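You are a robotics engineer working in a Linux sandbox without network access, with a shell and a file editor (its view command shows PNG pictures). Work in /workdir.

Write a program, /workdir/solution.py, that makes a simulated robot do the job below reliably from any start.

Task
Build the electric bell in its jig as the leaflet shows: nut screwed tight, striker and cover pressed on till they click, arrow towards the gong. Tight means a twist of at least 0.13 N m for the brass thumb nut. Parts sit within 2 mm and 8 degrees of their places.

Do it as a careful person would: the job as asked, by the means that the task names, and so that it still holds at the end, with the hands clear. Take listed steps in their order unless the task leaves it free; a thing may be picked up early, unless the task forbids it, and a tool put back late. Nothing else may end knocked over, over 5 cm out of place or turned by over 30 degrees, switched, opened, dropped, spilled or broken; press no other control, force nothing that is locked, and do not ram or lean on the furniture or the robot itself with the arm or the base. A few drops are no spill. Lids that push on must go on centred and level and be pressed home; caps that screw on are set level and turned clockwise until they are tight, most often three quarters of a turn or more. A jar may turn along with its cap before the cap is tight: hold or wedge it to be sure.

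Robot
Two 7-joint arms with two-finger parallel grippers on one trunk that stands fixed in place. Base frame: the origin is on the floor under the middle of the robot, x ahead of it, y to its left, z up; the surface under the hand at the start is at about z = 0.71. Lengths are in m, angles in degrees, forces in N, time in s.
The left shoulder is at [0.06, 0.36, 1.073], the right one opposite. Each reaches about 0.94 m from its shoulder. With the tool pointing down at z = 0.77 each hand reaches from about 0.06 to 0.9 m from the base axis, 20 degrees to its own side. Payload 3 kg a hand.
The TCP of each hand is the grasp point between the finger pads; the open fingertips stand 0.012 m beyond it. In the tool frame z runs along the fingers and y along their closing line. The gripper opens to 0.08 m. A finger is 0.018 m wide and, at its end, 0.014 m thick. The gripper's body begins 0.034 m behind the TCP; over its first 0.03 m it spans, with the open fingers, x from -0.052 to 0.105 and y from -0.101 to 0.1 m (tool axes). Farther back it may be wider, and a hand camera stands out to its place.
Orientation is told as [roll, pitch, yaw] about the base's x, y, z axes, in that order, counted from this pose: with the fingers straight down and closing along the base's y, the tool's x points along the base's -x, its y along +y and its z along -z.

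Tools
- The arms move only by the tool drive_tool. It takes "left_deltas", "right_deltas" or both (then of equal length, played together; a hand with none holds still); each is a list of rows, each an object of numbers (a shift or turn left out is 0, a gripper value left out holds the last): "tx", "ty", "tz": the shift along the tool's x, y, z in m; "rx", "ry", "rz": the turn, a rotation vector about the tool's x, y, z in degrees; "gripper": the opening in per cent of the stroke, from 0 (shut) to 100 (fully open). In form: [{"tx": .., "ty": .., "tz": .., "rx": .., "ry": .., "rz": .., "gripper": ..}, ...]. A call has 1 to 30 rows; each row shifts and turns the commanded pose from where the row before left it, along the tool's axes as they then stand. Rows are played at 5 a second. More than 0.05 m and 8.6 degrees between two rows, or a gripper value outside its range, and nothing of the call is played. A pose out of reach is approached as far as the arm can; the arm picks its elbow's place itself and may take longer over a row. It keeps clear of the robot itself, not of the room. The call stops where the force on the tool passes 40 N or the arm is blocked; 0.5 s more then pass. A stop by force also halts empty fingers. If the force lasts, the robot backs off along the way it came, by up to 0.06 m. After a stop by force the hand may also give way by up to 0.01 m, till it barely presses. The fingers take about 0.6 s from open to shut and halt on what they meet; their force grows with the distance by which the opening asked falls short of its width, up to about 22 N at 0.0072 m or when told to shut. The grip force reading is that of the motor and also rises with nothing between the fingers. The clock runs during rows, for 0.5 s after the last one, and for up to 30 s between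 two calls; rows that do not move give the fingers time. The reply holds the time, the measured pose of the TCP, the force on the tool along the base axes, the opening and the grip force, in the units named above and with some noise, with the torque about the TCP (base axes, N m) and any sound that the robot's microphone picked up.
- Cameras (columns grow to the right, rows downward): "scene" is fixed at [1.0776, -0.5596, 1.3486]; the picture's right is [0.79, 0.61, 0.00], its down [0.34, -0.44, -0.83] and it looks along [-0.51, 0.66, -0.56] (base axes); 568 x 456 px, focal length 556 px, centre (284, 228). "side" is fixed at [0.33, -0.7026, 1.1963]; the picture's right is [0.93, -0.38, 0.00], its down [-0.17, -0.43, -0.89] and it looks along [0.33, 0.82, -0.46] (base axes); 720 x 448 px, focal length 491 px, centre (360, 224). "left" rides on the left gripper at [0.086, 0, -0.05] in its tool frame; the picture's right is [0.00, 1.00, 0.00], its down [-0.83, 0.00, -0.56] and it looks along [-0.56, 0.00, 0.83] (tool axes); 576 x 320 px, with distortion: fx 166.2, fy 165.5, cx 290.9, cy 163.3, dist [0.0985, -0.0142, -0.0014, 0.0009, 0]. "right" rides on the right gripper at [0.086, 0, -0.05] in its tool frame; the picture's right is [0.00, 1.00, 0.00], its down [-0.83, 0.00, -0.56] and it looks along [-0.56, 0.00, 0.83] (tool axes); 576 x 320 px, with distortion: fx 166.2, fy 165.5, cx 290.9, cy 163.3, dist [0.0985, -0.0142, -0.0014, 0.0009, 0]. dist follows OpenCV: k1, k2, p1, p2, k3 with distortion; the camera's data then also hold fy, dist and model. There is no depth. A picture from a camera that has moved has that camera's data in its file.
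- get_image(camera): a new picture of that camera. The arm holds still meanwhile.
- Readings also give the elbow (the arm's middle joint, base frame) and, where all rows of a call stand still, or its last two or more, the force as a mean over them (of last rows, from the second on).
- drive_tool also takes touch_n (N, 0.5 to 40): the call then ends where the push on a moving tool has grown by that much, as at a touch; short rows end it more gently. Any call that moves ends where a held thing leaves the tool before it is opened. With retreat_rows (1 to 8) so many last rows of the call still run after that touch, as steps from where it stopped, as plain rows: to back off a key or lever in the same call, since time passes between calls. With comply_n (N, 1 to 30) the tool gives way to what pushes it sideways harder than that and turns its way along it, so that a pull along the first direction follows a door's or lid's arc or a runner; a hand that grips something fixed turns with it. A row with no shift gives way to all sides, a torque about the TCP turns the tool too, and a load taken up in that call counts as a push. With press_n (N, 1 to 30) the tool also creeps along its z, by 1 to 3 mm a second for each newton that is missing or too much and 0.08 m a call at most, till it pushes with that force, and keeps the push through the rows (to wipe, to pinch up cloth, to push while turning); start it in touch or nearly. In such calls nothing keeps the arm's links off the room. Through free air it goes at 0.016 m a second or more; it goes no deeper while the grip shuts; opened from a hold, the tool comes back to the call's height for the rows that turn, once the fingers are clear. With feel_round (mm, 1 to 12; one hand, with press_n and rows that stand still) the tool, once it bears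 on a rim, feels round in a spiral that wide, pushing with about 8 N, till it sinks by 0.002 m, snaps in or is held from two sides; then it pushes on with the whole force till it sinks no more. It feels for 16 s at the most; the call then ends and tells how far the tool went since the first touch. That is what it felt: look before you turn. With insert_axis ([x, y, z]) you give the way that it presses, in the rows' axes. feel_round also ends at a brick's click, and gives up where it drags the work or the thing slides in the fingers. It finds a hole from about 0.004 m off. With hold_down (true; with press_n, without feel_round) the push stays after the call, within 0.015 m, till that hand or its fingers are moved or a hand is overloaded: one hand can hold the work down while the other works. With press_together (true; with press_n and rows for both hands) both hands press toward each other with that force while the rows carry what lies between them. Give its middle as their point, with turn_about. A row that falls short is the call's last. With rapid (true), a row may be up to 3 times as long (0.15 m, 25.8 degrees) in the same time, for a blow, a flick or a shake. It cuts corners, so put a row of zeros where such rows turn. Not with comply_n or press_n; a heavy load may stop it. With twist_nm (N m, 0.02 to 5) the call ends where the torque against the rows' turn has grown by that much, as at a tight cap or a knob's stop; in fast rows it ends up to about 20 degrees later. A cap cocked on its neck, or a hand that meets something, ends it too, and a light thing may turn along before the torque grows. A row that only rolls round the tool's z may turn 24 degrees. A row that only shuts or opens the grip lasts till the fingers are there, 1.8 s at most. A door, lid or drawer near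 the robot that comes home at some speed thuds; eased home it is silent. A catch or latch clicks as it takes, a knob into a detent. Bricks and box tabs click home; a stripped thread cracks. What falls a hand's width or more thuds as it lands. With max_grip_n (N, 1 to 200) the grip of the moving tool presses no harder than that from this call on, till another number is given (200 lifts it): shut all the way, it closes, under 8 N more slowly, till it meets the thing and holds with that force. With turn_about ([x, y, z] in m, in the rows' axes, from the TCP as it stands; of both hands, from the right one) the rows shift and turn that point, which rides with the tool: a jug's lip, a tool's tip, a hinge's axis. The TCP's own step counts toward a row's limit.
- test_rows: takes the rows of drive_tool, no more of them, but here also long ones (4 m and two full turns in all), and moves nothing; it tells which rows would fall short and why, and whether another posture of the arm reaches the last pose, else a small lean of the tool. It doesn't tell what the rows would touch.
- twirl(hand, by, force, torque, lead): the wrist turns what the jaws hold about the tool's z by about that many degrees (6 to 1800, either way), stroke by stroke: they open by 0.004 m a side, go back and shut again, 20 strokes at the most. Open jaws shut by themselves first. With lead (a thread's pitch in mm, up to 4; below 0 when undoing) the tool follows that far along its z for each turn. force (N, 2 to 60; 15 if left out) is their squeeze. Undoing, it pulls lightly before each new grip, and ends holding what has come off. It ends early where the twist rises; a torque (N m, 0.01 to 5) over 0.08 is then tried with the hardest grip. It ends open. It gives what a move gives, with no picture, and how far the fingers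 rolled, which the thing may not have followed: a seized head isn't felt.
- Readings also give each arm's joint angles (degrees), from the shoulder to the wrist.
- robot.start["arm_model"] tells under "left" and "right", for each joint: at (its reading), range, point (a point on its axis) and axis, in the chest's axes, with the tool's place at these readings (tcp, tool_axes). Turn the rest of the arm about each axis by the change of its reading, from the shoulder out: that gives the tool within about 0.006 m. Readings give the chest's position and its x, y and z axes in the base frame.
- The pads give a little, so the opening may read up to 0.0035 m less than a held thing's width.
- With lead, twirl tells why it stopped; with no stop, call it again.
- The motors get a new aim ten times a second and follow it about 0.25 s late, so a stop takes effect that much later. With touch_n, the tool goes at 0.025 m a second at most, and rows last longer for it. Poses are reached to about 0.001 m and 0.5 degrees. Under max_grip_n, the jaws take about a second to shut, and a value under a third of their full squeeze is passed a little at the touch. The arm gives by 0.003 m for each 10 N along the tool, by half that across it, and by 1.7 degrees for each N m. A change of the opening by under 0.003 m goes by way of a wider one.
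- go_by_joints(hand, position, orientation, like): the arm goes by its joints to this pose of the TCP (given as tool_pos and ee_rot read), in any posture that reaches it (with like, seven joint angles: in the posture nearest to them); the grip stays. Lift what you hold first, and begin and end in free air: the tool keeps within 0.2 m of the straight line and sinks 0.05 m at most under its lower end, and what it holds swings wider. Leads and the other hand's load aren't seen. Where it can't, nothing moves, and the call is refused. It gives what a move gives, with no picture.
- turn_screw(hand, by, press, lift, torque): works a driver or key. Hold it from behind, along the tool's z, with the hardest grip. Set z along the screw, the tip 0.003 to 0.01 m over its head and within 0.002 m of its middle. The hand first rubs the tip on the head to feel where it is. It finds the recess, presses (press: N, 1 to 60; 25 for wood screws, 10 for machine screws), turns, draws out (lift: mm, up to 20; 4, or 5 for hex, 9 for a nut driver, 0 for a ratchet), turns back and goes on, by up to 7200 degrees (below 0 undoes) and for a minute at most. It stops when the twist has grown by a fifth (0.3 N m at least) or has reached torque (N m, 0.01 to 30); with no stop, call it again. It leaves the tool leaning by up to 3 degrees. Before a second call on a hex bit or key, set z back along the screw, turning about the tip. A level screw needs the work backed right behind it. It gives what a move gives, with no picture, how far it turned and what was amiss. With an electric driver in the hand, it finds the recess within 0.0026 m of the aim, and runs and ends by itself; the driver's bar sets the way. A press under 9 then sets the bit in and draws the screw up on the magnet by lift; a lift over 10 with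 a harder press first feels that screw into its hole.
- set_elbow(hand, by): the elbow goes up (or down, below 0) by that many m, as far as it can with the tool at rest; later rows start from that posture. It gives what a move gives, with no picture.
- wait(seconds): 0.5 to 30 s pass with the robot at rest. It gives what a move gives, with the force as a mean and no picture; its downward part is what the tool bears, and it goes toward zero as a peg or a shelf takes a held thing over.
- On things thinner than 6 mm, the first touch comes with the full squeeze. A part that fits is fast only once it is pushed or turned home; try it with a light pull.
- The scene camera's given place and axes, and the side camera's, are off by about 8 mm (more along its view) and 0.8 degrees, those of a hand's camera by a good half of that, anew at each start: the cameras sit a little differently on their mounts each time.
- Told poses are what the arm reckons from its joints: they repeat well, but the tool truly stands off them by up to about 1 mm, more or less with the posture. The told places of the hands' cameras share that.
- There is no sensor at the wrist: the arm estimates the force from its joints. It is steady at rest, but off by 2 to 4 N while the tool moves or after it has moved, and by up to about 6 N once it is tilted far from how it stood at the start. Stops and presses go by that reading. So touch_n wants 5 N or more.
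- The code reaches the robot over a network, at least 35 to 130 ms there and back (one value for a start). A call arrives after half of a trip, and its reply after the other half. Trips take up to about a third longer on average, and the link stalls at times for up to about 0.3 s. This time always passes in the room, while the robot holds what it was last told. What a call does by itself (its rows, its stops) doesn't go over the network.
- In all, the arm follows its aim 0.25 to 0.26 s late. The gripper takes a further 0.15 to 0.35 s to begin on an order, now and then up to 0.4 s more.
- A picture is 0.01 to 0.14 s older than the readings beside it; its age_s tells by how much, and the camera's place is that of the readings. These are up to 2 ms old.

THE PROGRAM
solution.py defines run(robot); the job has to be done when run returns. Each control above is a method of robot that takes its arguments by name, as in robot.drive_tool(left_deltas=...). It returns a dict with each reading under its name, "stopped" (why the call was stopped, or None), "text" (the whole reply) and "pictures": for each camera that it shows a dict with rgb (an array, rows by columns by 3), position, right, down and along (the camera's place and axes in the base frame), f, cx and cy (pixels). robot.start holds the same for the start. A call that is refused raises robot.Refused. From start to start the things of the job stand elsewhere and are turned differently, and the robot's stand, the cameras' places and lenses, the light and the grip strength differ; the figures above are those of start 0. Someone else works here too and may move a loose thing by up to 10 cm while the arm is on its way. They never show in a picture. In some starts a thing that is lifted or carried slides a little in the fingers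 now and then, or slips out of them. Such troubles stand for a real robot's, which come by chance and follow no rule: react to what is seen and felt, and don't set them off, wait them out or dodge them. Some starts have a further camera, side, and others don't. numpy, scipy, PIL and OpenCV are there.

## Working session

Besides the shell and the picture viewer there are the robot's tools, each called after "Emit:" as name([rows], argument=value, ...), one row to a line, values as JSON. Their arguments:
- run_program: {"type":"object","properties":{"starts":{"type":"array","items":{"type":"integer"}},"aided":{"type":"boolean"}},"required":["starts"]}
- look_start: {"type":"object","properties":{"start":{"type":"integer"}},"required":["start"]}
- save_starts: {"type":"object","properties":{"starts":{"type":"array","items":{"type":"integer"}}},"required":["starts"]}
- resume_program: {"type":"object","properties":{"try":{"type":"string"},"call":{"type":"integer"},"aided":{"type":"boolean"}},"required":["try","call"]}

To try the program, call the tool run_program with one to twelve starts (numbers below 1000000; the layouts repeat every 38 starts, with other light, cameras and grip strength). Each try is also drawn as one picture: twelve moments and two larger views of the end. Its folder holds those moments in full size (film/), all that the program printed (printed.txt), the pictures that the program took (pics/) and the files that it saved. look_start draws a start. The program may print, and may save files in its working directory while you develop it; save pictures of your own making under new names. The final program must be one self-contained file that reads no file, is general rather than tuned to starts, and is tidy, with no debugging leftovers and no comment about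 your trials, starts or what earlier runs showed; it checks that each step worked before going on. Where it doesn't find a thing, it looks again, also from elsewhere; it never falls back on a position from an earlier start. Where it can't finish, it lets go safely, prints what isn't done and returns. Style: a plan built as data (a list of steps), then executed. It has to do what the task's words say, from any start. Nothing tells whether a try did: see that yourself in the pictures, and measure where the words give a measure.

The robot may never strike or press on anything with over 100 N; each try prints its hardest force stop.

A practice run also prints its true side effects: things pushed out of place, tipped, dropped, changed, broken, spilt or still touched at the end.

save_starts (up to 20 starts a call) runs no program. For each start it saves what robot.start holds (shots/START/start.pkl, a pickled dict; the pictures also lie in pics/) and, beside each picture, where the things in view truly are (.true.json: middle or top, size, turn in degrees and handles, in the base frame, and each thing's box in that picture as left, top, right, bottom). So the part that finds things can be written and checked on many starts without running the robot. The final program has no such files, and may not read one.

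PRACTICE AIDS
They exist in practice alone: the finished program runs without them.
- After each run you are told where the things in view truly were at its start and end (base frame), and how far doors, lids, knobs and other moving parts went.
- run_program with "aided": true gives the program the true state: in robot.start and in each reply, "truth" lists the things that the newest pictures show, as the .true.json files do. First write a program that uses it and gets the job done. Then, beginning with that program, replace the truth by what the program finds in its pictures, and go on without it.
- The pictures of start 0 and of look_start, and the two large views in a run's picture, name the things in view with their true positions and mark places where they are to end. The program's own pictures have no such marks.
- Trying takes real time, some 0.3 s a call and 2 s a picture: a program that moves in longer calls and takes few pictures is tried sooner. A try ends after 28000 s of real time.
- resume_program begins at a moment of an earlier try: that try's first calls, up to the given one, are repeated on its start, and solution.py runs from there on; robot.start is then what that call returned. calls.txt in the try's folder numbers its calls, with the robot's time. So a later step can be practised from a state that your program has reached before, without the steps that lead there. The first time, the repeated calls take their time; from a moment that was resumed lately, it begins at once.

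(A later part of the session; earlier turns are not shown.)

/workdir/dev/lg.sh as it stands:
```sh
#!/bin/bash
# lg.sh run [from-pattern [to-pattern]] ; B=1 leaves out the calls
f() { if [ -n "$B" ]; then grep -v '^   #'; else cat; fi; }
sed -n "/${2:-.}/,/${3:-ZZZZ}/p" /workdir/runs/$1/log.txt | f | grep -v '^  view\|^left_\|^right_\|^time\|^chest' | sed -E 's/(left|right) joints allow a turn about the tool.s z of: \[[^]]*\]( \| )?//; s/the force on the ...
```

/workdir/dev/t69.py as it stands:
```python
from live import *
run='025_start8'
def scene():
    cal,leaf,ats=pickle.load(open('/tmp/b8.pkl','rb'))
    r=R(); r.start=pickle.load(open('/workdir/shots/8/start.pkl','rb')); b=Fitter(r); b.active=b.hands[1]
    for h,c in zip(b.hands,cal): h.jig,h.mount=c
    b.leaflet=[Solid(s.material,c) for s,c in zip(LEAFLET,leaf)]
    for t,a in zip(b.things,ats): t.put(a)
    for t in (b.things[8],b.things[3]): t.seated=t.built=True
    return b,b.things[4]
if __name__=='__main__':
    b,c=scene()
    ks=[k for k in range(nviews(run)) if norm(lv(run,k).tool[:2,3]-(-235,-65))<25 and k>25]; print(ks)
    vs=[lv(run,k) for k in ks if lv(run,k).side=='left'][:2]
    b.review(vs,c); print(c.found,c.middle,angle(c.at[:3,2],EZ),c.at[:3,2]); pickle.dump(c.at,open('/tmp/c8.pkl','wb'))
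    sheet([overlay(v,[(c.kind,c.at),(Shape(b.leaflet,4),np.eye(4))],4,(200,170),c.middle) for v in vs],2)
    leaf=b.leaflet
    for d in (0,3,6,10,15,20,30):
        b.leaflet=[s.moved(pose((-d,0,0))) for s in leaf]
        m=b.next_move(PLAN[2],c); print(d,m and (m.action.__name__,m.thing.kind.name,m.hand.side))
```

```bash
cd /workdir; B=1 W=170 dev/lg.sh 026_start2 'ADVANCE nut' | head -120
```

```text
ADVANCE nut t482 found (array([184.7, -70.3, 7.2]), 0)
 move ('build_in', 'nut', 'right')
 find striker q0.51 seen 171 [-154.7 109.9 8. ] tilt 31 was [-155.5 114.5 0.9] True
 find nut q2.13 seen 4632 [184.4 -70.1 7. ] tilt 0 was [184.7 -70.3 7.2] False
ADVANCE nut t493 found (array([184.4, -70.1, 7. ]), 0)
 move ('build_in', 'nut', 'right')
 grip cost 1.9 pinch 0 turn 270 lean 0 aside 0 gap 14 width 20.0 z [-0. -0. -1.]
 last look [0.06 0.15 0.18] [-0.11 0.05 0.37]
DROP nut [36. -0. 85.]
SETBACK dropped on purpose
ADVANCE nut t520 seated (array([36.1, 0.2, 12.7]), 0)
 seat fit [-0.5 -0.49 -0.54 -0.55 -0.56] [0.59 0.22 -1.52] [-0.41 -1.05 0.02] raw [0.53 0.02 -0.97]
SETBACK the nut is not in its seat
ADVANCE nut t528 (array([36. , 0. , 34.4]), 0)
 find nut q1.06 seen 3629 [61.7 -27.7 20.9] tilt 89 was [36. 0. 34.4] False
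ADVANCE nut t538 found (array([61.7, -27.7, 20.9]), 90)
 move ('shift', 'nut', 'left')
 find striker q0.48 seen 674 [-150.5 112. 6.8] tilt 165 was [-155.5 114.5 0.9] True
 find nut q0.88 seen 3724 [61.1 -27.8 20.2] tilt 79 was [61.7 -27.7 20.9] False
ADVANCE nut t569 found (array([61.1, -27.8, 20.2]), 79)
ROUGH nut 98.04999519690786
 move ('shift', 'nut', 'left')
 grip cost 0.1 pinch 0 turn 135 lean 10 aside 0 gap 14 width 21.7 z [0.12 -0.12 -0.98]
 last look [-0.13 -0.03 -0.02] [0. 0.01 0.75]
 set down at [130. -20. 11.11] tilt 79.15680363219684
 in hand [0.95 0.84 0.93 0.79 0.86]
 TRUE slip [-1.1 -0.4 2.9] fit [-0.3 -0.1 -0.1] tilt 91 mine 79 79
ADVANCE nut t611 found (array([129.7, -19.8, 12. ]), 79)
 move ('shift', 'nut', 'left')
 straighten [9. 50. 33. 90. -34. 50. -115.] 34.0
 find striker q1.50 seen 296 [-155.8 114.6 1. ] tilt 21 was [-155.5 114.5 0.9] True
 find nut q2.02 seen 4026 [130. -18.2 10.1] tilt 89 was [129.7 -19.8 12. ] False
ADVANCE nut t628 found (array([130. , -18.2, 10.1]), 89)
 move ('shift', 'nut', 'left')
 grip cost 4.7 pinch 0 turn 0 lean 55 aside 0 gap 14 width 20.0 z [0.09 0.56 -0.83]
 last look [-0.1 0.03 0.12] [0.03 -0. -0.76]
 set down at [130. -20. 9.83] tilt 19.599999999999987
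 in hand [1.55 1.44 1.41 1.46 1.4 ]
 TRUE slip [0.4 0.6 1.4] fit [-0.6 0. -0.1] tilt 21 mine 20 20
ADVANCE nut t669 found (array([130.4, -19.9, 10.1]), 19)
 move ('build_in', 'nut', 'left')
 straighten [72. 56. -44. 88. 45. 55. 63.] 44.0
 find striker q0.33 seen 627 [-173.8 116.5 21.9] tilt 20 was [-155.5 114.5 0.9] True
 find nut q2.17 seen 4412 [129.6 -18.8 6.9] tilt 0 was [130.4 -19.9 10.1] False
ADVANCE nut t682 found (array([129.6, -18.8, 6.9]), 0)
 move ('build_in', 'nut', 'left')
 grip cost 1.9 pinch 0 turn 300 lean 0 aside 0 gap 14 width 20.0 z [-0. -0. -1.]
 last look [0.14 0.11 0.06] [-0.04 0.06 0.19]
 in hand [1.27 1.25 0.95 0.97 0.62]
 TRUE slip [1.6 -0. 0.5] fit [-0.4 0. -0.2] tilt 0 mine 0 0
 seat seen off by [-0.32 0.02 0.51] lean 0.44064853613343924
DROP nut [36. -1. 57.]
SETBACK dropped on purpose
ADVANCE gong t711 found seated (array([36., 0., 19.]), 0)
 set down at [130. 0. 6.89] tilt 0.13380083850657454
SETBACK stopped in row 3 (left hand): the held thing left the tool; the commanded pose is now the measured one
ADVANCE gong t714 found (array([36., 0., 19.]), 0)
 find nut q1.05 seen 6248 [36.1 -0.7 44.1] tilt 0 was [36.1 0.7 12.8] False
ADVANCE gong t733 found (array([36., 0., 19.]), 0)
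 move ('build_in', 'gong', 'right')
 straighten [9. 51. 32. 86. -32. 52. -118.] 32.0
 find gong q-0.11 seen 14832 [47.7 12.7 37.4] tilt 86 was [36. 0. 19.] False
 find striker q1.08 seen 428 [-112. 106.9 8.3] tilt 37 was [-155.5 114.5 0.9] True
ADVANCE gong t751 (array([36., 0., 19.]), 0)
 find gong q-0.14 seen 15393 [44.7 14.6 40.4] tilt 87 was [36. 0. 19.] False
 find striker q0.66 seen 437 [-106.4 108.5 7. ] tilt 27 was [-155.5 114.5 0.9] True
 straighten [45. 39. -31. 97. 37. 72. 24.] 31.0
 find gong q-0.09 seen 26843 [35.9 -0.6 20.6] tilt 1 was [36. 0. 19.] False
 find gong q-0.21 seen 45887 [35.9 -0.7 19.9] tilt 1 was [36. 0. 19.] False
SETBACK the gong was not found
ADVANCE spacer t852 found seated (array([36., 0., 17.]), 0)
 seat fit [-0.08] [0.38 -0.19 -0.92] [-0.61 -0.36 0.47] raw [0.01 -0.31 -0.82]
 find gong q-0.27 seen 15340 [49.5 12.1 37.6] tilt 83 was [36. 0. 19.] False
 find striker q0.89 seen 1029 [-154.4 114.7 1.2] tilt 18 was [-155.5 114.5 0.9] True
SETBACK the spacer is not in its seat
ADVANCE spacer t878 (array([36., 0., 17.]), 0)
 find gong q-0.21 seen 17840 [32.7 -16. 38.5] tilt 57 was [36. 0. 19.] False
 find striker q0.60 seen 862 [-155.9 114.4 -0. ] tilt 17 was [-155.5 114.5 0.9] True
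 find spacer q0.15 seen 962 [-190.5 11.1 24.6] tilt 28 was [36. 0. 17.] False
 find gong q-0.16 seen 28181 [42.1 14.4 48.5] tilt 72 was [36. 0. 19.] False
 find spacer q0.27 seen 676 [-189.6 9.6 23. ] tilt 30 was [36. 0. 17.] False
 find gong q-0.32 seen 41160 [40.1 13.4 41.5] tilt 72 was [36. 0. 19.] False
 find spacer q-0.02 seen 3879 [-196.6 33.5 23.4] tilt 102 was [36. 0. 17.] False
SETBACK the spacer was not found
ADVANCE spacer t983 (array([36., 0., 17.]), 0)
 find gong q-0.47 seen 8351 [2.7 5.1 37.1] tilt 60 was [36. 0. 19.] False
 find striker q0.69 seen 868 [-147.8 106.5 4.2] tilt 47 was [-155.5 114.5 0.9] True
 find spacer q0.13 seen 943 [-190.8 28.7 24.8] tilt 27 was [36. 0. 17.] False
 find gong q-0.14 seen 20693 [48.9 11.4 44.8] tilt 84 was [36. 0. 19.] False
 find spacer q0.11 seen 832 [-191.4 8.5 23.4] tilt 36 was [36. 0. 17.] False
 find gong q-0.23 seen 41142 [25.9 -14.8 42.1] tilt 61 was [36. 0. 19.] False
 find spacer q-0.09 seen 3949 [-199.9 15.8 22.9] tilt 76 was [36. 0. 17.] False
SETBACK the spacer was not found
ADVANCE coil t1094 found seated (array([-29.3, 15. , 25.3]), 0)
 seat fit [0.42 -0.02 0.46 0. 0.01] [-0.74 -0.49 0.75] [-0.16 0.9 -0.19] raw [-1.02 -0.66 1.37]
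 find gong q-0.13 seen 8451 [4.7 7.4 33.5] tilt 46 was [36. 0. 19.] False
 find spacer q0.21 seen 2773 [32.4 19.8 20.2] tilt 30 was [36. 0. 17.] False
ADVANCE spacer t1119 (array([36., 0., 17.]), 0)
 find gong q-0.18 seen 20080 [52.3 -2.7 41.7] tilt 75 was [36. 0. 19.] False
 find striker q0.67 seen 906 [-155.3 114.9 0.3] tilt 18 was [-155.5 114.5 0.9] True
 find spacer q0.16 seen 950 [-190.5 27.4 24.7] tilt 29 was [36. 0. 17.] False
 find gong q-0.16 seen 18762 [53.7 6. 36.7] tilt 90 was [36. 0. 19.] False
 find spacer q0.05 seen 906 [-191.5 24.7 23.4] tilt 36 was [36. 0. 17.] False
 gone nut [36.11 -0.75 44.09]
 find gong q0.50 seen 46666 [36. -2.2 18.1] tilt 2 was [36. 0. 19.] False
 find nut q1.11 seen 14812 [35.7 -0.4 43.6] tilt 0 was [36.1 -0.7 44.1] False
 find spacer q-0.14 seen 4456 [-198.9 16.4 23.2] tilt 73 was [36. 0. 17.] False
SETBACK the spacer was not found
ADVANCE spacer t1230 (array([36., 0., 17.]), 0)
 find gong q-0.18 seen 17438 [48.9 13.2 37.4] tilt 90 was [36. 0. 19.] False
 find striker q0.25 seen 1025 [-156.8 114.3 -0.3] tilt 18 was [-155.5 114.5 0.9] True
 find spacer q-0.00 seen 837 [-208.7 5.8 23.5] tilt 19 was [36. 0. 17.] False
 find gong q-0.25 seen 20033 [49.4 -11.8 37.2] tilt 86 was [36. 0. 19.] False
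 find spacer q-0.01 seen 497 [-155.6 -98.9 12.5] tilt 34 was [36. 0. 17.] False
 find gong q-0.26 seen 43380 [20.8 -3.1 37.6] tilt 63 was [36. 0. 19.] False
 find spacer q-0.13 seen 4518 [-196.4 6.7 23.7] tilt 62 was [36. 0. 17.] False
SETBACK the spacer was not found
ADVANCE spacer t1359 None
 find gong q-0.23 seen 19413 [53.8 -0. 41.5] tilt 87 was [36. 0. 19.] False
 find striker q0.91 seen 3925 [-155.9 114.9 0.3] tilt 17 was [-155.5 114.5 0.9] True
```

```bash
cd /workdir; B=1 W=170 dev/lg.sh 026_start24 | grep -v ' find ' | head -60; cat dev/drop.py; cat dev/live.py
```

```text
jig 0.5906097292900085 [486. 72. 725.]
calibrated right 0.6488854248195429
calibrated left 0.7695909591023588
ADVANCE yoke t56 found (array([-123.5, 136.6, -0.1]), 0)
 move ('build_in', 'yoke', 'left')
ADVANCE yoke t95 found (array([-123.4, 136. , -0.1]), 0)
 move ('build_in', 'yoke', 'left')
 grip cost 0.0 pinch 0 turn 180 lean 0 aside 0 gap 14 width 37.0 z [0. 0. -1.]
 last look [0.01 -0.09 0.44] [-0.06 -0.09 0.01]
 in hand [0.61 0.53 0.38 0.16 0.32]
 TRUE slip [1.4 0.5 0.4] fit [0.2 0. -0.3] tilt 0 mine 0 0
 seat seen off by [-0.38 -0.03 0.62] lean 0.11095573315836356
 inserted, left [0.11 -0.53 0.36]
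ADVANCE yoke t126 found seated (array([-29.7, -0.1, 23.1]), 0)
 straighten [-12. 24. 40. 136. -33. 29. -135.] 43.0
 seat fit [0.53] [-0.23 -0.19 0.43] [-0.21 0.93 0.13] raw [-0.7 -0.34 0.9 ]
ADVANCE coil t136 found (array([-206.5, -118.2, -5.1]), 0)
 move ('shift', 'coil', 'left')
ADVANCE coil t159 found (array([-206.3, -118.6, -5.1]), 0)
 move ('build_in', 'coil', 'right')
ADVANCE coil t189 found (array([-206. , -117.3, -5.2]), 0)
 move ('build_in', 'coil', 'right')
 grip cost 5.5 pinch 0 turn 180 lean -10 aside 0 gap 5 width 23.8 z [0.03 -0.17 -0.98]
 straighten [35. 53. 39. 77. -24. 66. -115.] 38.0
 last look [0.01 -0.19 0.38] [0.01 0.04 0.45]
DROP coil [-206. -115. 44.]
SETBACK dropped on purpose
ADVANCE coil t222 (array([-205.6, -117.2, 6.7]), 0)
 straighten [70. 22. -43. 92. 15. 72. 24.] 43.0
 straighten [44. -19. -34. 155. -7. 54. -152.] 34.0
 straighten [41. -1. -31. 143. 9. 39. 71.] 31.0
SETBACK the coil was not found
ADVANCE coil t336 (array([-205.6, -117.2, 6.7]), 0)
 straighten [42. -19. -32. 155. -6. 54. -153.] 32.0
 straighten [50. 8. -31. 146. 21. 30. 55.] 33.0
SETBACK the coil was not found
ADVANCE yoke t472 found seated (array([-29.3, 0. , 22.5]), 0)
 seat fit [0.39] [-0.17 -0.17 0.36] [0.23 0.09 0.17] raw [0.19 -0.11 0.66]
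ADVANCE coil t500 (array([-205.6, -117.2, 6.7]), 0)
 straighten [44. -20. -34. 156. -7. 54. -152.] 34.0
SETBACK the coil was not found
ADVANCE coil t620 (array([-205.6, -117.2, 6.7]), 0)
 straighten [42. -19. -32. 155. -6. 54. -153.] 32.0
 straighten [56. 4. -31. 153. 22. 22. 94.] 30.0
SETBACK the coil was not found
ADVANCE coil t748 None
SETBACK the coil was not found
ADVANCE yoke t835 found seated (array([-29.3, 0. , 22.5]), 0)
 seat fit [0.41] [-0.03 -0.18 0.44] [0.19 -0.1 0.14] raw [-0.34 -0.37 0.71]
ADVANCE coil t860 None
SETBACK the coil was not found
ADVANCE coil t937 None
SETBACK the coil was not found
ADVANCE coil t1036 None
SETBACK the coil was not found
ADVANCE yoke t1111 found seated (array([-29.3, 0. , 22.5]), 0)
 seat fit [0.43] [-0.06 -0.17 0.17] [0.05 0.01 0.32] raw [-0.33 -0.27 0.54]
ADVANCE coil t1130 None
SETBACK the coil was not found
ADVANCE coil t1213 None
# practice only: let carried parts fall far more often than they do by themselves
_drive = Hand.drive; _rng = np.random.default_rng(); _drops = []
_ODDS = {"striker": 0.25, "gong": 0.12, "cover": 0.2, "nut": 0.15, "spacer": 0.12, "coil": 0.06, "yoke": 0.1}
def _drive2(self, poses, opening=None, **options):
    if (self.thing and opening is None and len(poses) >= 2 and options.get('touch_n', 12) == 12 and 'press_n' not in options and self.holds
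            and len(_drops) < 5 and _drops.count(self.thing.kind.name) < 2 and _rng.random() < _ODDS[self.thing.kind.name]):
        k = len(poses) - 1 if self.goal[2, 3] < 40 else int(_rng.integers(len(poses)))
        stop = _drive(self, poses[:k], **options)
        if stop: return stop
        _drops.append(self.thing.kind.name)
        _drive(self, poses[k:k + 2], min(self.opening + 7, 80), **options)
        _drive(self, [self.goal], 0)
        log('DROP', self.thing.kind.name, self.tool[:3, 3].round()); print('DROP', self.thing.kind.name, self.tool[:3, 3].round())
        return 'dropped on purpose'
    return _drive(self, poses, opening, **options)
Hand.drive = _drive2
_next = Fitter.next_move; _rough = set()
def _next2(self, step, thing):
    if thing.witness and abs(thing.at[2, 2]) < 0.5 and thing not in _rough and _ROUGH:
        found = rough_move(thing.kind, thing.at, [(thing.witness, 0)], self.clutter(thing))
        _rough.add(thing)
        if found:
            print('ROUGH', thing.kind.name); log('ROUGH', thing.kind.name, angle((thing.at @ found[2]['pose'])[:3, 1], thing.at[:3, 2]))
            return Move(self.shift, thing, *found[1:])
    return _next(self, step, thing)
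_ROUGH = True
Fitter.next_move = _next2
from lib import *
import lib
def log(*a): pass
lib.log=log
class R: Refused=KeyError
def pk(run,k): return pickle.load(open('/workdir/runs/%s/v%03d.pkl'%(run,k),'rb'))
def nviews(run): return len(glob.glob('/workdir/runs/%s/v*.pkl'%run))
@lru_cache
def cals(run):
    out={}
    for k in range(nviews(run)-1,9,-1):
        d=pk(run,k); out.setdefault(d['side'],(d['jig'],d['mount']))
        if len(out)==2: break
    for side,ks in (('right',range(5)),('left',range(5,10))):
        if side not in out:
            vs=[load('/workdir/runs/%s/v%03d.pkl'%(run,k)) for k in ks]
            out[side]=calibrate(vs,vs[0].d["jig"],find_pads(vs,vs[0].d["mount"]))[1:]
    return out
def lv(run,k):
    v=load('/workdir/runs/%s/v%03d.pkl'%(run,k)); j,m=cals(run)[v.side]; v.jig=j; v.put(inv(j)@v.told,m); return v
def truth(v,name): return [(carry(inv(v.jig),1000*np.array(t['centre'])),t) for t in v.d['truth'] or [] if name in t['name'] and 'wound' not in t['name'] and 'taped' not in t['name']]
def bench(run):
    n=int(run.split('start')[1]); r=R(); r.start=pickle.load(open('/workdir/shots/%d/start.pkl'%(n%38),'rb'))
    b=Fitter(r); b.active=b.hands[1]
    for h in b.hands: h.jig,h.mount=cals(run)[h.side]
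    vs=[lv(run,k) for k in range(10)]
    b.leaflet=[s.moved(find_leaflet(vs)[0]) for s in LEAFLET]
    return b,vs
```

```bash
cd /workdir; for s in 8 19 29 21 7 33; do echo "== $s"; B=1 W=200 dev/lg.sh 026_start$s | grep -B4 -A1 'no clear way' | grep -v ' find '; done | head -120
```

```text
== 8
ROUGH coil 86.58908774165003
 move ('shift', 'coil', 'right')
 grip cost 0.1 pinch 0 turn 270 lean -15 aside 0 gap 14 width 26.0 z [0. -0.26 -0.97]
 no way from [[0.71, -0.65, -0.28, -190.79], [-0.6, -0.76, 0.24, -163.13], [-0.37, -0.0, -0.93, 87.35]] to [[0.0, 1.0, 0.0, -234.19], [0.97, -0.0, -0.26, -107.85], [-0.26, -0.0, -0.97, 45.3]] [78.9 31
SETBACK no clear way for the right hand
ADVANCE coil t373 found (array([-234.2, -120.3, -3.1]), 90)
== 19
ADVANCE coil t376 found (array([-249.2, 33.1, 10.2]), 0)
 move ('build_in', 'coil', 'left')
 grip cost 3.0 pinch 0 turn 180 lean 10 aside 0 gap 14 width 23.8 z [-0.17 0.02 -0.98]
 no way from [[0.92, -0.34, -0.22, -222.43], [-0.33, -0.94, 0.08, 18.72], [-0.23, -0.0, -0.97, 94.26]] to [[-0.98, 0.09, -0.17, -239.03], [0.09, 1.0, 0.02, 32.13], [0.17, -0.0, -0.98, 68.25]] [40.5 28
SETBACK no clear way for the left hand
ADVANCE coil t385 found (array([-249.2, 33.1, 10.2]), 0)
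== 29
ROUGH coil 62.51031939530254
 move ('shift', 'coil', 'right')
 grip cost 0.2 pinch 0 turn 285 lean 20 aside 0 gap 14 width 30.9 z [-0.09 0.33 -0.94]
 no way from [[0.17, -0.98, 0.0, -220.18], [-0.98, -0.17, -0.01, 118.14], [0.01, -0.0, -1.0, 79.25]] to [[-0.24, 0.97, -0.09, -214.1], [0.91, 0.26, 0.33, 107.84], [0.34, 0.0, -0.94, 44.49]] [40. 63.9 
SETBACK no clear way for the right hand
ADVANCE coil t242 found (array([-218.3, 123.7, -2.6]), 90)
== 21
== 7
== 33
```

```bash
cd /workdir; cat dev/t64.py; echo ----; cat dev/t70.py; echo ---; cat src/e_map.py; W=260 dev/lg.sh 026_start24 'grip cost 5.5' 'SETBACK'
```

```text
from t62 import *
b,s=scene()
nut=b.things[6]; nut.seated=nut.built=False
s.put(pose((150,60,0)))
rng=np.random.default_rng(1)
for at in (pose((120,-119,-15)),pose((-150,-120,-15)),pose((270,-110,-15)),pose((0,-88,0.1)),pose((60,-122,-5),(90,0,0))@pose((0,0,-7))):
    nut.put(at)
    m=b.next_move(PLAN[5],nut)
    print(nut.middle, m and (m.action.__name__,m.thing.kind.name,m.hand.side))
    if not m or m.action.__name__=='push': continue
    h=m.hand; tool=at@m.first['pose']; h.aim=h.jig@tool; h.thing=nut; h.held=inv(m.first['pose']); nut.put(at,False)
    h.reading=dict(h.reading); h.reading[h.side+'_gripper_width']=m.first['width']/1000
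    def move(t,pace,**k): print('   move',(t-tool)[:3,3],pace,k); h.aim=h.jig@t
    h.move=move; cl=b.clutter(); h.draw_in(cl); h.rise(APPROACH,cl); h.thing=None
----
from t69 import *
b,c=scene(); at=pickle.load(open('/tmp/c8.pkl','rb'))
print({k:round(v.radius,1) for k,v in KINDS.items()})
def chain(t,at,k):
    out=[]
    for _ in range(6):
        t.put(at); m=b.next_move(PLAN[k],t)
        if m and m.action.__name__=='push' and m.thing is t:
            way=(m.second-m.first)[:3,3]; at=shifted(at,way-3*unit(way)); out.append(('push',way.round().tolist(),m.first[2,3].round()))
        else: out.append(m and (m.action.__name__,m.thing.kind.name,m.hand.side,[float(m.first[k]) for k in ('width','gap','turn','lean','aside')])); break
    return out
if __name__=='__main__':
    print(chain(c,at,2))
    g=grips_on(c.kind,at,b.clutter(c),[(inv(at) @ pose(carry(at,c.kind.middle)), ALL_ROUND, 2, -5, 9, False)]); print(len(g),set(g['turn'].tolist()))
    print(len(shortlist(at,g,b.clutter(c))))
---
# ---------------------------------------------------------------- what stands where, for keeping clear

MAP_LOW, MAP_SIZE = np.array([-750, -450]), np.array([1500, 1150])


def stamp(heights, solids):
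    """Raise a height map (one cell a millimetre) to the tops of some solids."""
    for solid in solids:
        low = np.clip(np.floor(solid.corners[:, :2].min(0) - MAP_LOW), 0, MAP_SIZE - 1).astype(int)
        high = np.clip(np.ceil(solid.corners[:, :2].max(0) - MAP_LOW), 0, MAP_SIZE - 1).astype(int) + 1
        x, y = np.ogrid[low[0]:high[0], low[1]:high[1]]
        top, bottom = np.inf, -np.inf
        for a, b, c, d in solid.planes:
            level = -(a * (x + MAP_LOW[0]) + b * (y + MAP_LOW[1]) + d) / (c if abs(c) > 1e-6 else 1e-6)
            top, bottom = (np.minimum(top, level), bottom) if c > -1e-6 else (top, np.maximum(bottom, level))
        patch = heights[low[0]:high[0], low[1]:high[1]]
        patch[:] = np.where(top >= bottom, np.maximum(patch, top), patch)
    return heights


def height(heights, points):
    cells = np.clip(np.rint(points[..., :2] - MAP_LOW).astype(int), 0, MAP_SIZE - 1)
    return heights[cells[..., 0], cells[..., 1]]


def outer_points(solids, spacing):
    shape = Shape(solids, spacing)
    return np.vstack([shape.corners, shape.points, skin(solids, spacing)[0]])


GROUND = stamp(np.full(MAP_SIZE, BENCH_Z, np.float32), BOARD + FITTINGS + BASE)
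ROOM = stamp(GROUND.copy(), FURNITURE)
PALM_POINTS = outer_points(PALM, 14)
FINGER_POINTS = np.vstack([outer_points(FINGER[:1], 3.5), outer_points(FINGER[1:], 6)])
PALM_CORNERS, FINGER_CORNERS = (np.vstack([s.corners for s in solids]) for solids in (PALM, FINGER))
TIP_POINTS = np.array([(x, y, TIP) for x in np.linspace(-9, 9, 5) for y in np.linspace(0, 14.5, 4)])


class Clutter:
    """The room with some loose things in it, and the tool poses at which a grip or a look has gone wrong."""

    def __init__(self, solids, overhangs, shunned):
        self.heights, self.overhangs, self.shunned = stamp(ROOM.copy(), solids), overhangs, shunned
        self.grown = {}

    def room(self, points, margin):
        """The least height of some points over whatever lies within a margin of them."""
        if margin not in self.grown:
            form = cv2.MORPH_ELLIPSE if margin < 12 else cv2.MORPH_RECT
            self.grown[margin] = cv2.dilate(self.heights, cv2.getStructuringElement(form, (2 * margin + 1,) * 2)).astype(np.float16)
        room = points[..., 2] - height(self.grown[margin], points)
        for solid in self.overhangs:
            near = points[..., 0] < solid.corners[:, 0].max() + margin + 12
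            room[near] = np.minimum(room[near], 10 * (solid.gap(points[near]) - margin))
        return room.min(-1)

    def ball_room(self, centres, radius):
        """How far each row of balls keeps from everything."""
        under = centres[:, :, None] + radius * unit([(0, 0, -1), (1, 0, -1), (0, 1, -1), (-1, 0, -1), (0, -1, -1)])
        sides = [solid.distance(centres).min(1) - radius for solid in FURNITURE + self.overhangs]
        return np.min([self.room(under.reshape(len(centres), -1, 3), 8), *sides], 0)

    def finger_room(self, tools, opening, margin, points=FINGER_POINTS):
        side = tools[:, None, :3, 1] * np.reshape(opening, (-1, 1, 1)) / 2
        return np.minimum(*(self.room(carry(tools, points * (1, sign, 1)) + sign * side, margin) for sign in (1, -1)))

    def hand_room(self, tools, opening, margin, load=None):
        """The least height of the hand, and of the points it carries, over things near it, for each tool pose."""
        room = np.minimum(self.finger_room(tools, opening, margin), self.room(carry(tools, PALM_POINTS), margin + 6) - 1)
        return room if load is None else np.minimum(room, self.room(carry(tools, load), margin))
 grip cost 5.5 pinch 0 turn 180 lean -10 aside 0 gap 5 width 23.8 z [0.03 -0.17 -0.98]
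 #84 t202 r drive n30 g29 -> [-205.04 -107.59 154.67] F[-0. -0. 1.] w29.0 gf0 j[38 49 32] 
 #85 t205 r drive n8 g29 -> [-208.34 -107.18 154.27] F[-1. -0. 0.] w29.0 gf0 j[35 53 39] 
 straighten [35. 53. 39. 77. -24. 66. -115.] 38.0
 #86 t206 r go_by n0 g- {'position': [0.3776849976235551, 0.28082981755675074, 0.8797746093557884], 'orientation': [-0.0655598286284534, -10.025186046080332, -171.08319426143518], 'like': [61.608553507848576, 45.45984532533753, 0.26782505266343254, 77.89487528
 #87 t207 r drive n2 g29 -> [-207.59 -106.93 86.47] F[-0. -2. 2.] w29.0 gf0 j[61 52 2] 
 #88 t209 r drive n1 g29 {'touch_n': 12} -> [-207.17 -107.31 52.37] F[0. -1. 1.] w29.0 gf0 j[60 55 2] 
 last look [0.01 -0.19 0.38] [0.01 0.04 0.45]
 #91 t215 r drive n18 g- {'touch_n': 7} -> [-206.25 -115.27 7.96] F[-1. -2. 2.] w29.0 gf0 j[62 60 2] 
 #92 t216 r drive n1 g0 -> [-205.65 -115.17 8.47] F[-0. -2. 1.] w22.9 gf32 j[61 60 2] 
 #93 t218 r drive n4 g- -> [-206.07 -115.1 36.26] F[-1. -2. -0.] w22.9 gf32 j[61 56 2] 
 #94 t219 r drive n1 g30 -> [-205.97 -114.9 43.67] F[-1. -1. 0.] w29.9 gf0 j[61 56 2] heard: thud
 #95 t220 r drive n1 g0 -> [-205.97 -114.9 43.67] F[-1. -1. -0.] w0.0 gf26 j[61 56 2] heard: thud
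DROP coil [-206. -115. 44.]
SETBACK dropped on purpose
```

```bash
cd /workdir; cat src/h_grip.py
```

```text
# ---------------------------------------------------------------- ways to take hold of a part

ALL_ROUND = range(0, 360, 15)
BOTH_WAYS = 0, 180


def endways(z):
    return pose((0, 0, z), np.c_[EY, EZ, EX])


# Faces that the pads can pinch: a frame in the part, turns of the closing line from that frame's y, half the faces'
# width, their lower and upper end, and whether the part can be built in when held there.
PINCHES = {'yoke': [(pose(), BOTH_WAYS, 3.5, 11, 28, True), (pose(), BOTH_WAYS, 5.8, 0, 7.8, False),
                    (pose(), (90, 270), 22, 0, 7.8, False), (endways(3.9), BOTH_WAYS, 9, -5.8, 5.8, False)],
           'coil': [(pose(), ALL_ROUND, 2, 0, 19, True), (endways(9.5), BOTH_WAYS, 8, -8, 8, False)],
           'spacer': [(pose(), ALL_ROUND, 0, 0, 18, True), (endways(9), BOTH_WAYS, 6, -6, 6, False)],
           'gong': [(pose(), ALL_ROUND, 0, 0, 9, True)],
           'nut': [(pose(), ALL_ROUND, 0, 0, 11.3, True), (endways(6.9), BOTH_WAYS, 5, -5, 5, False)],
           'striker': [(pose(), BOTH_WAYS, 5.9, 0, 11.6, True), (pose(), (90, 270), 15, 4.2, 11.6, True),
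                       (pose((25, 0, 0)), BOTH_WAYS, 9, 2, 3.4, False)],
           'cover': [(pose(), (0, 90, 180, 270), 12, 0, 47, True)]}
GRIP = np.dtype([('pose', float, (4, 4)), ('stand', float, (4, 4)), ('width', float), ('gap', float), ('cost', float),
                 ('turn', int), ('lean', int), ('aside', float), ('pinch', int), ('final', bool)])


def seen_from(poses, points, axis):
    """One coordinate of some points in each of many frames."""
    return np.float32(poses[:, :3, axis]) @ np.float32(points.T) - np.float32((poses[:, :3, axis] * poses[:, :3, 3]).sum(1))[:, None]


@lru_cache
def pad_places(half, low, high):
    """Tool poses, for a closing line along y, whose pads cover enough of a face; with leans, side shifts and costs."""
    face = np.array([(x, 0, z) for x in np.linspace(-half, half, 1 + int(half)) for z in np.arange(low + 0.5, high, 1 + (high > 40))])
    wide = 6 if half < 14 else 15
    leans, asides, depths = np.mgrid[-180:180:5, -wide:wide + 1:3, -8:(high - low) / 2 + 10:1.0].reshape(3, -1)
    poses = stack(np.tile((0, 0, (low + high) / 2), (len(leans), 1)), leans[:, None] * EY) @ DOWN
    poses = poses @ stack(-np.c_[asides, 0 * asides, depths], np.zeros((len(leans), 3)))
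    x, z = (seen_from(poses, face, k) for k in (0, 2))
    under = (np.abs(x) < 8.7) & (z > -6) & (z < TIP)
    cover = np.hypot(*((np.where(under, k, -99).max(1) - np.where(under, k, 99).min(1)).clip(0) for k in (x, z)))
    sunk = np.where(under, TIP - z, 0).max(1)
    costs = 0.35 * np.maximum(12 - cover, 0) + 0.35 * np.maximum(9 - sunk, 0) + 0.12 * np.abs(asides) + 0.03 * np.abs(depths - 3)
    good = (cover > 3.5) & (sunk > 3.5)
    return poses[good], leans[good], asides[good], costs[good]


def grips_on(kind, at, clutter, pinches=None):
    """The grips on a lying part that leave the fingertips and the corners of the hand room."""
    found = []
    for number, (frame, turns, half, low, high, final) in enumerate(pinches or PINCHES[kind.name]):
        poses, leans, asides, costs = pad_places(half, low, high)
        band = carry(inv(frame), kind.outside)
        band = band[(band[:, 2] > low - 0.1) & (band[:, 2] < high + 0.1)]
        for turn in turns:
            across = carry(spin(-turn), band)
            width = 2 * across[np.abs(across[:, 0]) < 9, 1].max()
            grips = np.zeros(len(poses), GRIP)
            grips['pose'], grips['lean'], grips['aside'] = frame @ spin(turn) @ poses, leans, asides
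            grips['width'], grips['turn'], grips['pinch'], grips['final'], grips['cost'] = width, turn, number, final, costs
            rise = at[2, :3] @ grips['pose'][:, :3, :3]
            grips = grips[(rise[:, 2] < -0.45) & (np.abs(rise[:, 1]) < 0.7)]
            side, out, ahead = (seen_from(grips['pose'], kind.feet, k) for k in range(3))
            grips = grips[~((abs(side) < 10.5) & (ahead < TIP + 1) & (abs(out) > width / 2 + 1.5) | (ahead < -30)).any(1)]
            grips = grips[clutter.room(carry(at @ grips['pose'], PALM_CORNERS), 7) > 1.3]
            extra = np.full(len(grips), np.inf)
            for gap, margin, fine in ((5, 1, 2.5), (8, 2, 0.8), (14, 3, 0)):
                room = np.min([clutter.finger_room(at @ grips['pose'], min(width + g, 80), margin, TIP_POINTS) for g in (0, gap)], 0)
                cost = np.where(room > 0.8, fine + np.interp(room, (0.8, 1.7, 2.5), (2.3, 0.32, 0)), np.inf)
                grips['gap'][cost < extra] = min(gap, 80 - width)
                extra = np.minimum(cost, extra)
            grips['cost'] += extra
            found.append(grips[np.isfinite(extra)])
    grips = np.concatenate(found)
    for tool in clutter.shunned:
        changes = inv(tool) @ at @ grips['pose']
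        grips['cost'] += 2.5 * ((norm(changes[:, :3, 3]) < 15) & (changes[:, 1, 1] > 0.9) & (changes[:, 2, 2] > 0.98))
    return grips


def shortlist(at, grips, clutter, count=60):
    """The cheapest grip from each direction, if the whole hand has room for it; so many at most."""
    grips = grips[np.argsort(grips['cost'])[:np.isfinite(grips['cost']).sum()]]
    grips = grips[np.sort(np.unique(grips[['turn', 'lean', 'pinch']], return_index=True)[1])]
    kept = grips[:0]
    for first in range(0, len(grips), count):
        some = grips[first:first + count]
        rooms = [clutter.hand_room(backed(at @ some['pose'], back), some['width'] + some['gap'], 1) for back in (0, 15, 30, APPROACH)]
        kept = np.concatenate([kept, some[np.min(rooms, 0) > 0.3]])
        if len(kept) >= count:
            break
    return kept


APPROACH = 45                                          # the hand comes at a part from this far back


def strain(hand, tools, clutter):
    """A cost for tool poses that grows near the arm's limits and is infinite beyond them."""
    room = hand.postures(tools, clutter)[1]
    return np.where(room > 4, np.maximum(25 - room, 0) / 10, np.inf)


def reach_cost(hand, tools, clutter):
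    return np.maximum(strain(hand, tools, clutter), strain(hand, backed(tools, APPROACH), clutter))


def building_grip(step, kind, at, hands, clutter):
    """The best (cost, hand, grip, seat) for taking a part and building it in at one go, or None."""
    grips = grips_on(kind, at, clutter)
    grips = grips[(np.abs(grips['lean']) <= step.lean) & grips['final'] & ((grips['aside'] == 0) | (step.lean > 0))]
    best = None
    for facing in step.facings:
        seats = pose(step.seat) @ stack(np.zeros((len(grips), 3)), (facing - grips['turn'])[:, None] * EZ)
        fits = kind.turned | ((facing - grips['turn']) % (360 // len(kind.twins)) == 0)
        some = grips[fits]
        tools = raised(seats[fits], step.short) @ some['pose']
        room = np.min([clutter.finger_room(tools, np.minimum(some['width'] + g, 80), 2, TIP_POINTS) for g in (0, step.gap - 1)], 0)
        some['cost'] += np.where(room > 1, 0.08 * np.abs(some['lean']) + 0.1 * np.abs(some['aside']), np.inf)
        some = shortlist(at, some, clutter)
        if not len(some):
            continue
        seats = pose(step.seat) @ stack(np.zeros((len(some), 3)), (facing - some['turn'])[:, None] * EZ)
        tools = raised(seats, step.short) @ some['pose']
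        free = clutter.hand_room(tools, np.minimum(some['width'] + step.gap - 1, 80), 1) > 0.3
        for hand, extra in hands:
            costs = np.where(free, some['cost'], np.inf) + extra + 0.4 * step.facings.index(facing)
            costs += reach_cost(hand, at @ some['pose'], clutter) + reach_cost(hand, tools, clutter)
            k = costs.argmin()
            if costs[k] < (best[0] if best else np.inf):
                best = costs[k], hand, some[k], seats[k]
    return best


# ---------------------------------------------------------------- putting a part down where it can be taken better

RIGHTS_ITSELF = {'yoke': 17, 'coil': 26, 'spacer': 22, 'nut': 28, 'gong': 25, 'striker': 12, 'cover': 20}   # from such a tilt


def grounded(kind, turns):
    """Poses with the given turns that stand a part on the floor z = 0, its middle over the origin."""
    stands = turns.copy()
    stands[:, :3, 3] = -turns[:, :3, :3] @ kind.middle
    stands[:, 2, 3] = -(np.float32(turns[:, 2, :3]) @ np.float32(kind.feet.T)).min(1)
    return stands


def standing(kind, grips, up, slack):
    """Poses that stand a part with some direction up, but for a tilt that spares the hand; and whether the hand has room."""
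    along = (swing(up, EZ) @ grips['pose'])[:, :3, 2]
    tilts = unit(np.cross(along, -EZ)) * np.minimum(slack, angle(along, -EZ))[:, None]
    stands = grounded(kind, stack(0 * tilts, tilts) @ swing(up, EZ))
    rise = (stands @ grips['pose'])[:, 2]
    rise[:, 1] = -np.abs(rise[:, 1])
    fingers = (rise[:, :3] @ FINGER_CORNERS.T).min(1) + rise[:, 1] * (grips['width'] / 2 + 4) + rise[:, 3]
    return stands, (fingers > 1.5) & ((rise[:, :3] @ PALM_CORNERS.T).min(1) + rise[:, 3] > 5)


def free_spots(kind, near, clutter, avoid=()):
    """Level spots with room all round for a part, and far from some places; each with a cost."""
    spots = np.mgrid[-220:320:10., -70:220:10., :1].reshape(3, -1).T
    spots[:, 2] = height(clutter.heights, spots).round()
    room = np.zeros(len(spots))
    for level in (0, BENCH_Z):
        flat = (np.abs(clutter.heights - level) < 0.5).astype(np.uint8)
        room = np.maximum(room, height(cv2.distanceTransform(flat, cv2.DIST_L2, 5), spots))
    costs = np.maximum(kind.radius + 35 - room, 0) / 8 + norm(spots - near) / 400 + norm(spots) / 400 - spots[:, 2] / 30
    costs += sum(np.maximum(170 - norm(spots - place), 0) / 15 for place in avoid)
    costs[room < kind.radius + 4] = np.inf
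    found = []
    while len(found) < 6 and np.isfinite(costs.min()):
        found.append((costs.min(), spots[costs.argmin()]))
        costs[norm(spots - found[-1][1]) < 45] = np.inf
    return found


def placings(hand, stand, grip, opening, spots, clutter):
    """The (cost, pose) of each way to set a held part down at one of some spots; a lying part best has its top to the robot."""
    if not spots:
        return []
    costs = np.repeat([cost for cost, _ in spots], 12)
    places = np.array([pose(spot) @ spin(turn) @ stand for _, spot in spots for turn in range(0, 360, 30)])
    free = np.min([clutter.hand_room(backed(places @ grip, back), opening, 3) for back in (0, 20, APPROACH)], 0) > 0.5
    costs = np.where(free, costs + (1 + places[:, 1, 2]) / 2 + reach_cost(hand, places @ grip, clutter), np.inf)
    return [(costs[k], places[k]) for k in np.argsort(costs) if np.isfinite(costs[k])]


def setting_moves(kind, at, ups, tilt, hands, spots, clutter, pinches=None):
    """The (cost, hand, grip, place) of ways to set a part down with one of some directions up, best first."""
    grips, moves = grips_on(kind, at, clutter, pinches), []
    fines = np.full(len(grips), np.inf)
    for up in ups:
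        for share in (1, 0.7, 0.4, 0):
            stands, fits = standing(kind, grips, up, share * tilt)
            fits &= 2.5 * share ** 2 < fines
            grips['stand'][fits], fines[fits] = stands[fits], 2.5 * share ** 2
    grips['cost'] += fines + 0.01 * angle((at @ grips['pose'])[:, :3, 2], -EZ)
    grips = shortlist(at, grips, clutter)
    for hand, extra in hands if len(grips) else ():
        costs = grips['cost'] + extra + reach_cost(hand, at @ grips['pose'], clutter)
        for k in np.argsort(costs)[:min(5, np.isfinite(costs).sum())]:
            ways = placings(hand, grips[k]['stand'], grips[k]['pose'], min(grips[k]['width'] + 10, 80), spots, clutter)
            moves += [(costs[k] + cost, hand, grips[k], place) for cost, place in ways]
    return sorted(moves, key=itemgetter(0))


def clearing_move(kind, at, hands, clutter, suits=lambda rest: True, avoid=()):
    """The best (cost, hand, grip, place) for moving a part into the open, or None.

    If it can be, the part is stood upright in a pose that suits. Else it goes, on its side if it is upside down,
    to where it can be stood up."""
    middle = carry(at, kind.middle)
    spots = free_spots(kind, middle, clutter, avoid)
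    rests = [up @ twin[:3, :3].T for up in kind.rests[:, 2, :3] for twin in kind.twins]
    ups = [carry(spin(turn), up) for up in rests for turn in (range(0, 360, 15) if kind.turned else [0])]

    def lying_up(p):
        return max(ups, key=lambda up: up @ p[2, :3])

    def standing_moves(start):
        return setting_moves(kind, start, rests[:len(kind.twins)], RIGHTS_ITSELF[kind.name], hands, spots, clutter)

    moves, test, tried = standing_moves(at), suits, []
    if not moves:
        test, others = standing_moves, [spot for spot in spots if norm(spot[1] - middle) > 35]
        if at[2, 2] < -0.5:
            moves = setting_moves(kind, at, [up for up in ups if abs(up[2]) < 0.5], 12, hands, others, clutter)
        moves = moves or setting_moves(kind, at, [lying_up(at)], 8, hands, others, clutter)
    for move in moves:
        spot, turn = carry(move[3], kind.middle), swing(move[3][:3, :3] @ lying_up(move[3]), EZ) @ move[3]
        rest = shifted(grounded(kind, turn[None])[0], (*spot[:2], height(clutter.heights, spot)))
        if len(tried) < 15 and all(max(apart(rest, other)) > 40 for other in tried):
            if test(max(rest @ kind.twins, key=lambda at: round(at[2, 2], 3))):
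                return move
            tried.append(rest)
    return moves[0] if moves else None


def rough_move(kind, at, hands, clutter):
    """The best (cost, hand, grip, place) for moving a small part as it lies, pinched across its middle from any side, or None."""
    middle = carry(at, kind.middle)
    pinches = [(inv(at) @ pose(middle), ALL_ROUND, 2, -5, 9, False)]
    moves = kind.radius < 20 and setting_moves(kind, at, [at[2, :3]], 8, hands, free_spots(kind, middle, clutter), clutter, pinches)
    return moves[0] if moves else None


def pushing_move(kind, at, hands, clutter):
    """The best (cost, hand, first pose, last pose) for pushing a part into the open with shut fingers, or None."""
    feet, middle = carry(at, kind.feet), carry(at, kind.middle)
    floor = max(feet[:, 2].min(), height(clutter.heights, middle))
    turns = np.array([spin(heading) @ pose(turn=(side, lean, 0)) @ DOWN
                      for heading in range(0, 360, 15) for lean in (-45, -30, -15, 0, 15, 28) for side in (-20, 0, 20)])
    tips = carry(turns, np.vstack([TIP_POINTS, TIP_POINTS * (1, -1, 1)]))
    tall = cv2.distanceTransform((stamp(clutter.heights.copy(), clutter.overhangs) < 60).astype(np.uint8), cv2.DIST_L2, 5)
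    steep = cv2.distanceTransform((clutter.heights < floor + 4).astype(np.uint8), cv2.DIST_L2, 5)
    moves = []
    for heading in range(0, 360, 15):
        way, across = spin(heading)[:3, :2].T
        for length in (25, 45, 70):
            end = middle + length * way
            swept = np.vstack([feet + k * way for k in range(3, length + 1, 6)])
            if (height(clutter.heights, swept) > swept[:, 2] + 2).mean() > 0.002 or end[1] < -80:
                break
            gain = sum(min(height(far, end), most) - min(height(far, middle), most) for far, most in ((tall, 150), (steep, 50)))
            for aside in (-8, 0, 8):
                ahead = feet[np.abs((feet - middle) @ across - aside) < 20]
                tools = turns.copy()
                tools[:, :3, 3] = (((ahead @ way).min() - 3 - (tips @ way).max(1))[:, None] * way
                                   + (middle @ across + aside - TIP * (turns[:, :3, 2] @ across))[:, None] * across
                                   + (floor + 2.5 - tips[..., 2].min(1))[:, None] * EZ)
                tools = tools[(clutter.room(carry(tools, PALM_CORNERS), 7) > 1.3) & (clutter.finger_room(tools, 0, 2, TIP_POINTS) > 1)]
                costs = angle(tools[:, :3, 2], -EZ) / 40 + np.abs(tools[:, 2, 1]) * 2 + 2 * np.maximum(-tools[:, :3, 2] @ way, 0)
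                costs += abs(aside) / 8 - gain / 15
                moves += [(cost, tool, (length + 3) * way) for cost, tool in zip(costs, tools) if gain > 10]
    moves.sort(key=itemgetter(0))
    for first in range(0, len(moves), 200):
        costs, tools, ways = (np.array(part) for part in zip(*moves[first:first + 200]))
        backs = backed(tools, APPROACH)
        for share in (0, 0.3, 0.6, 1):
            for some in (tools, (tools + backs) / 2, backs):
                ok = np.flatnonzero(np.isfinite(costs))
                costs[ok[clutter.hand_room(stack(share * ways[ok], 0 * ways[ok]) @ some[ok], 0, 1) < 0.3]] = np.inf
        ok = np.isfinite(costs)
        if ok.any():
            tools, ends = tools[ok], stack(ways[ok], 0 * ways[ok]) @ tools[ok]
            totals = [costs[ok] + extra + reach_cost(hand, tools, clutter) + reach_cost(hand, ends, clutter) for hand, extra in hands]
            which, k = np.unravel_index(np.argmin(totals), np.shape(totals))
            if np.isfinite(totals[which][k]):
                return totals[which][k], hands[which][0], tools[k], ends[k]
    return None
```

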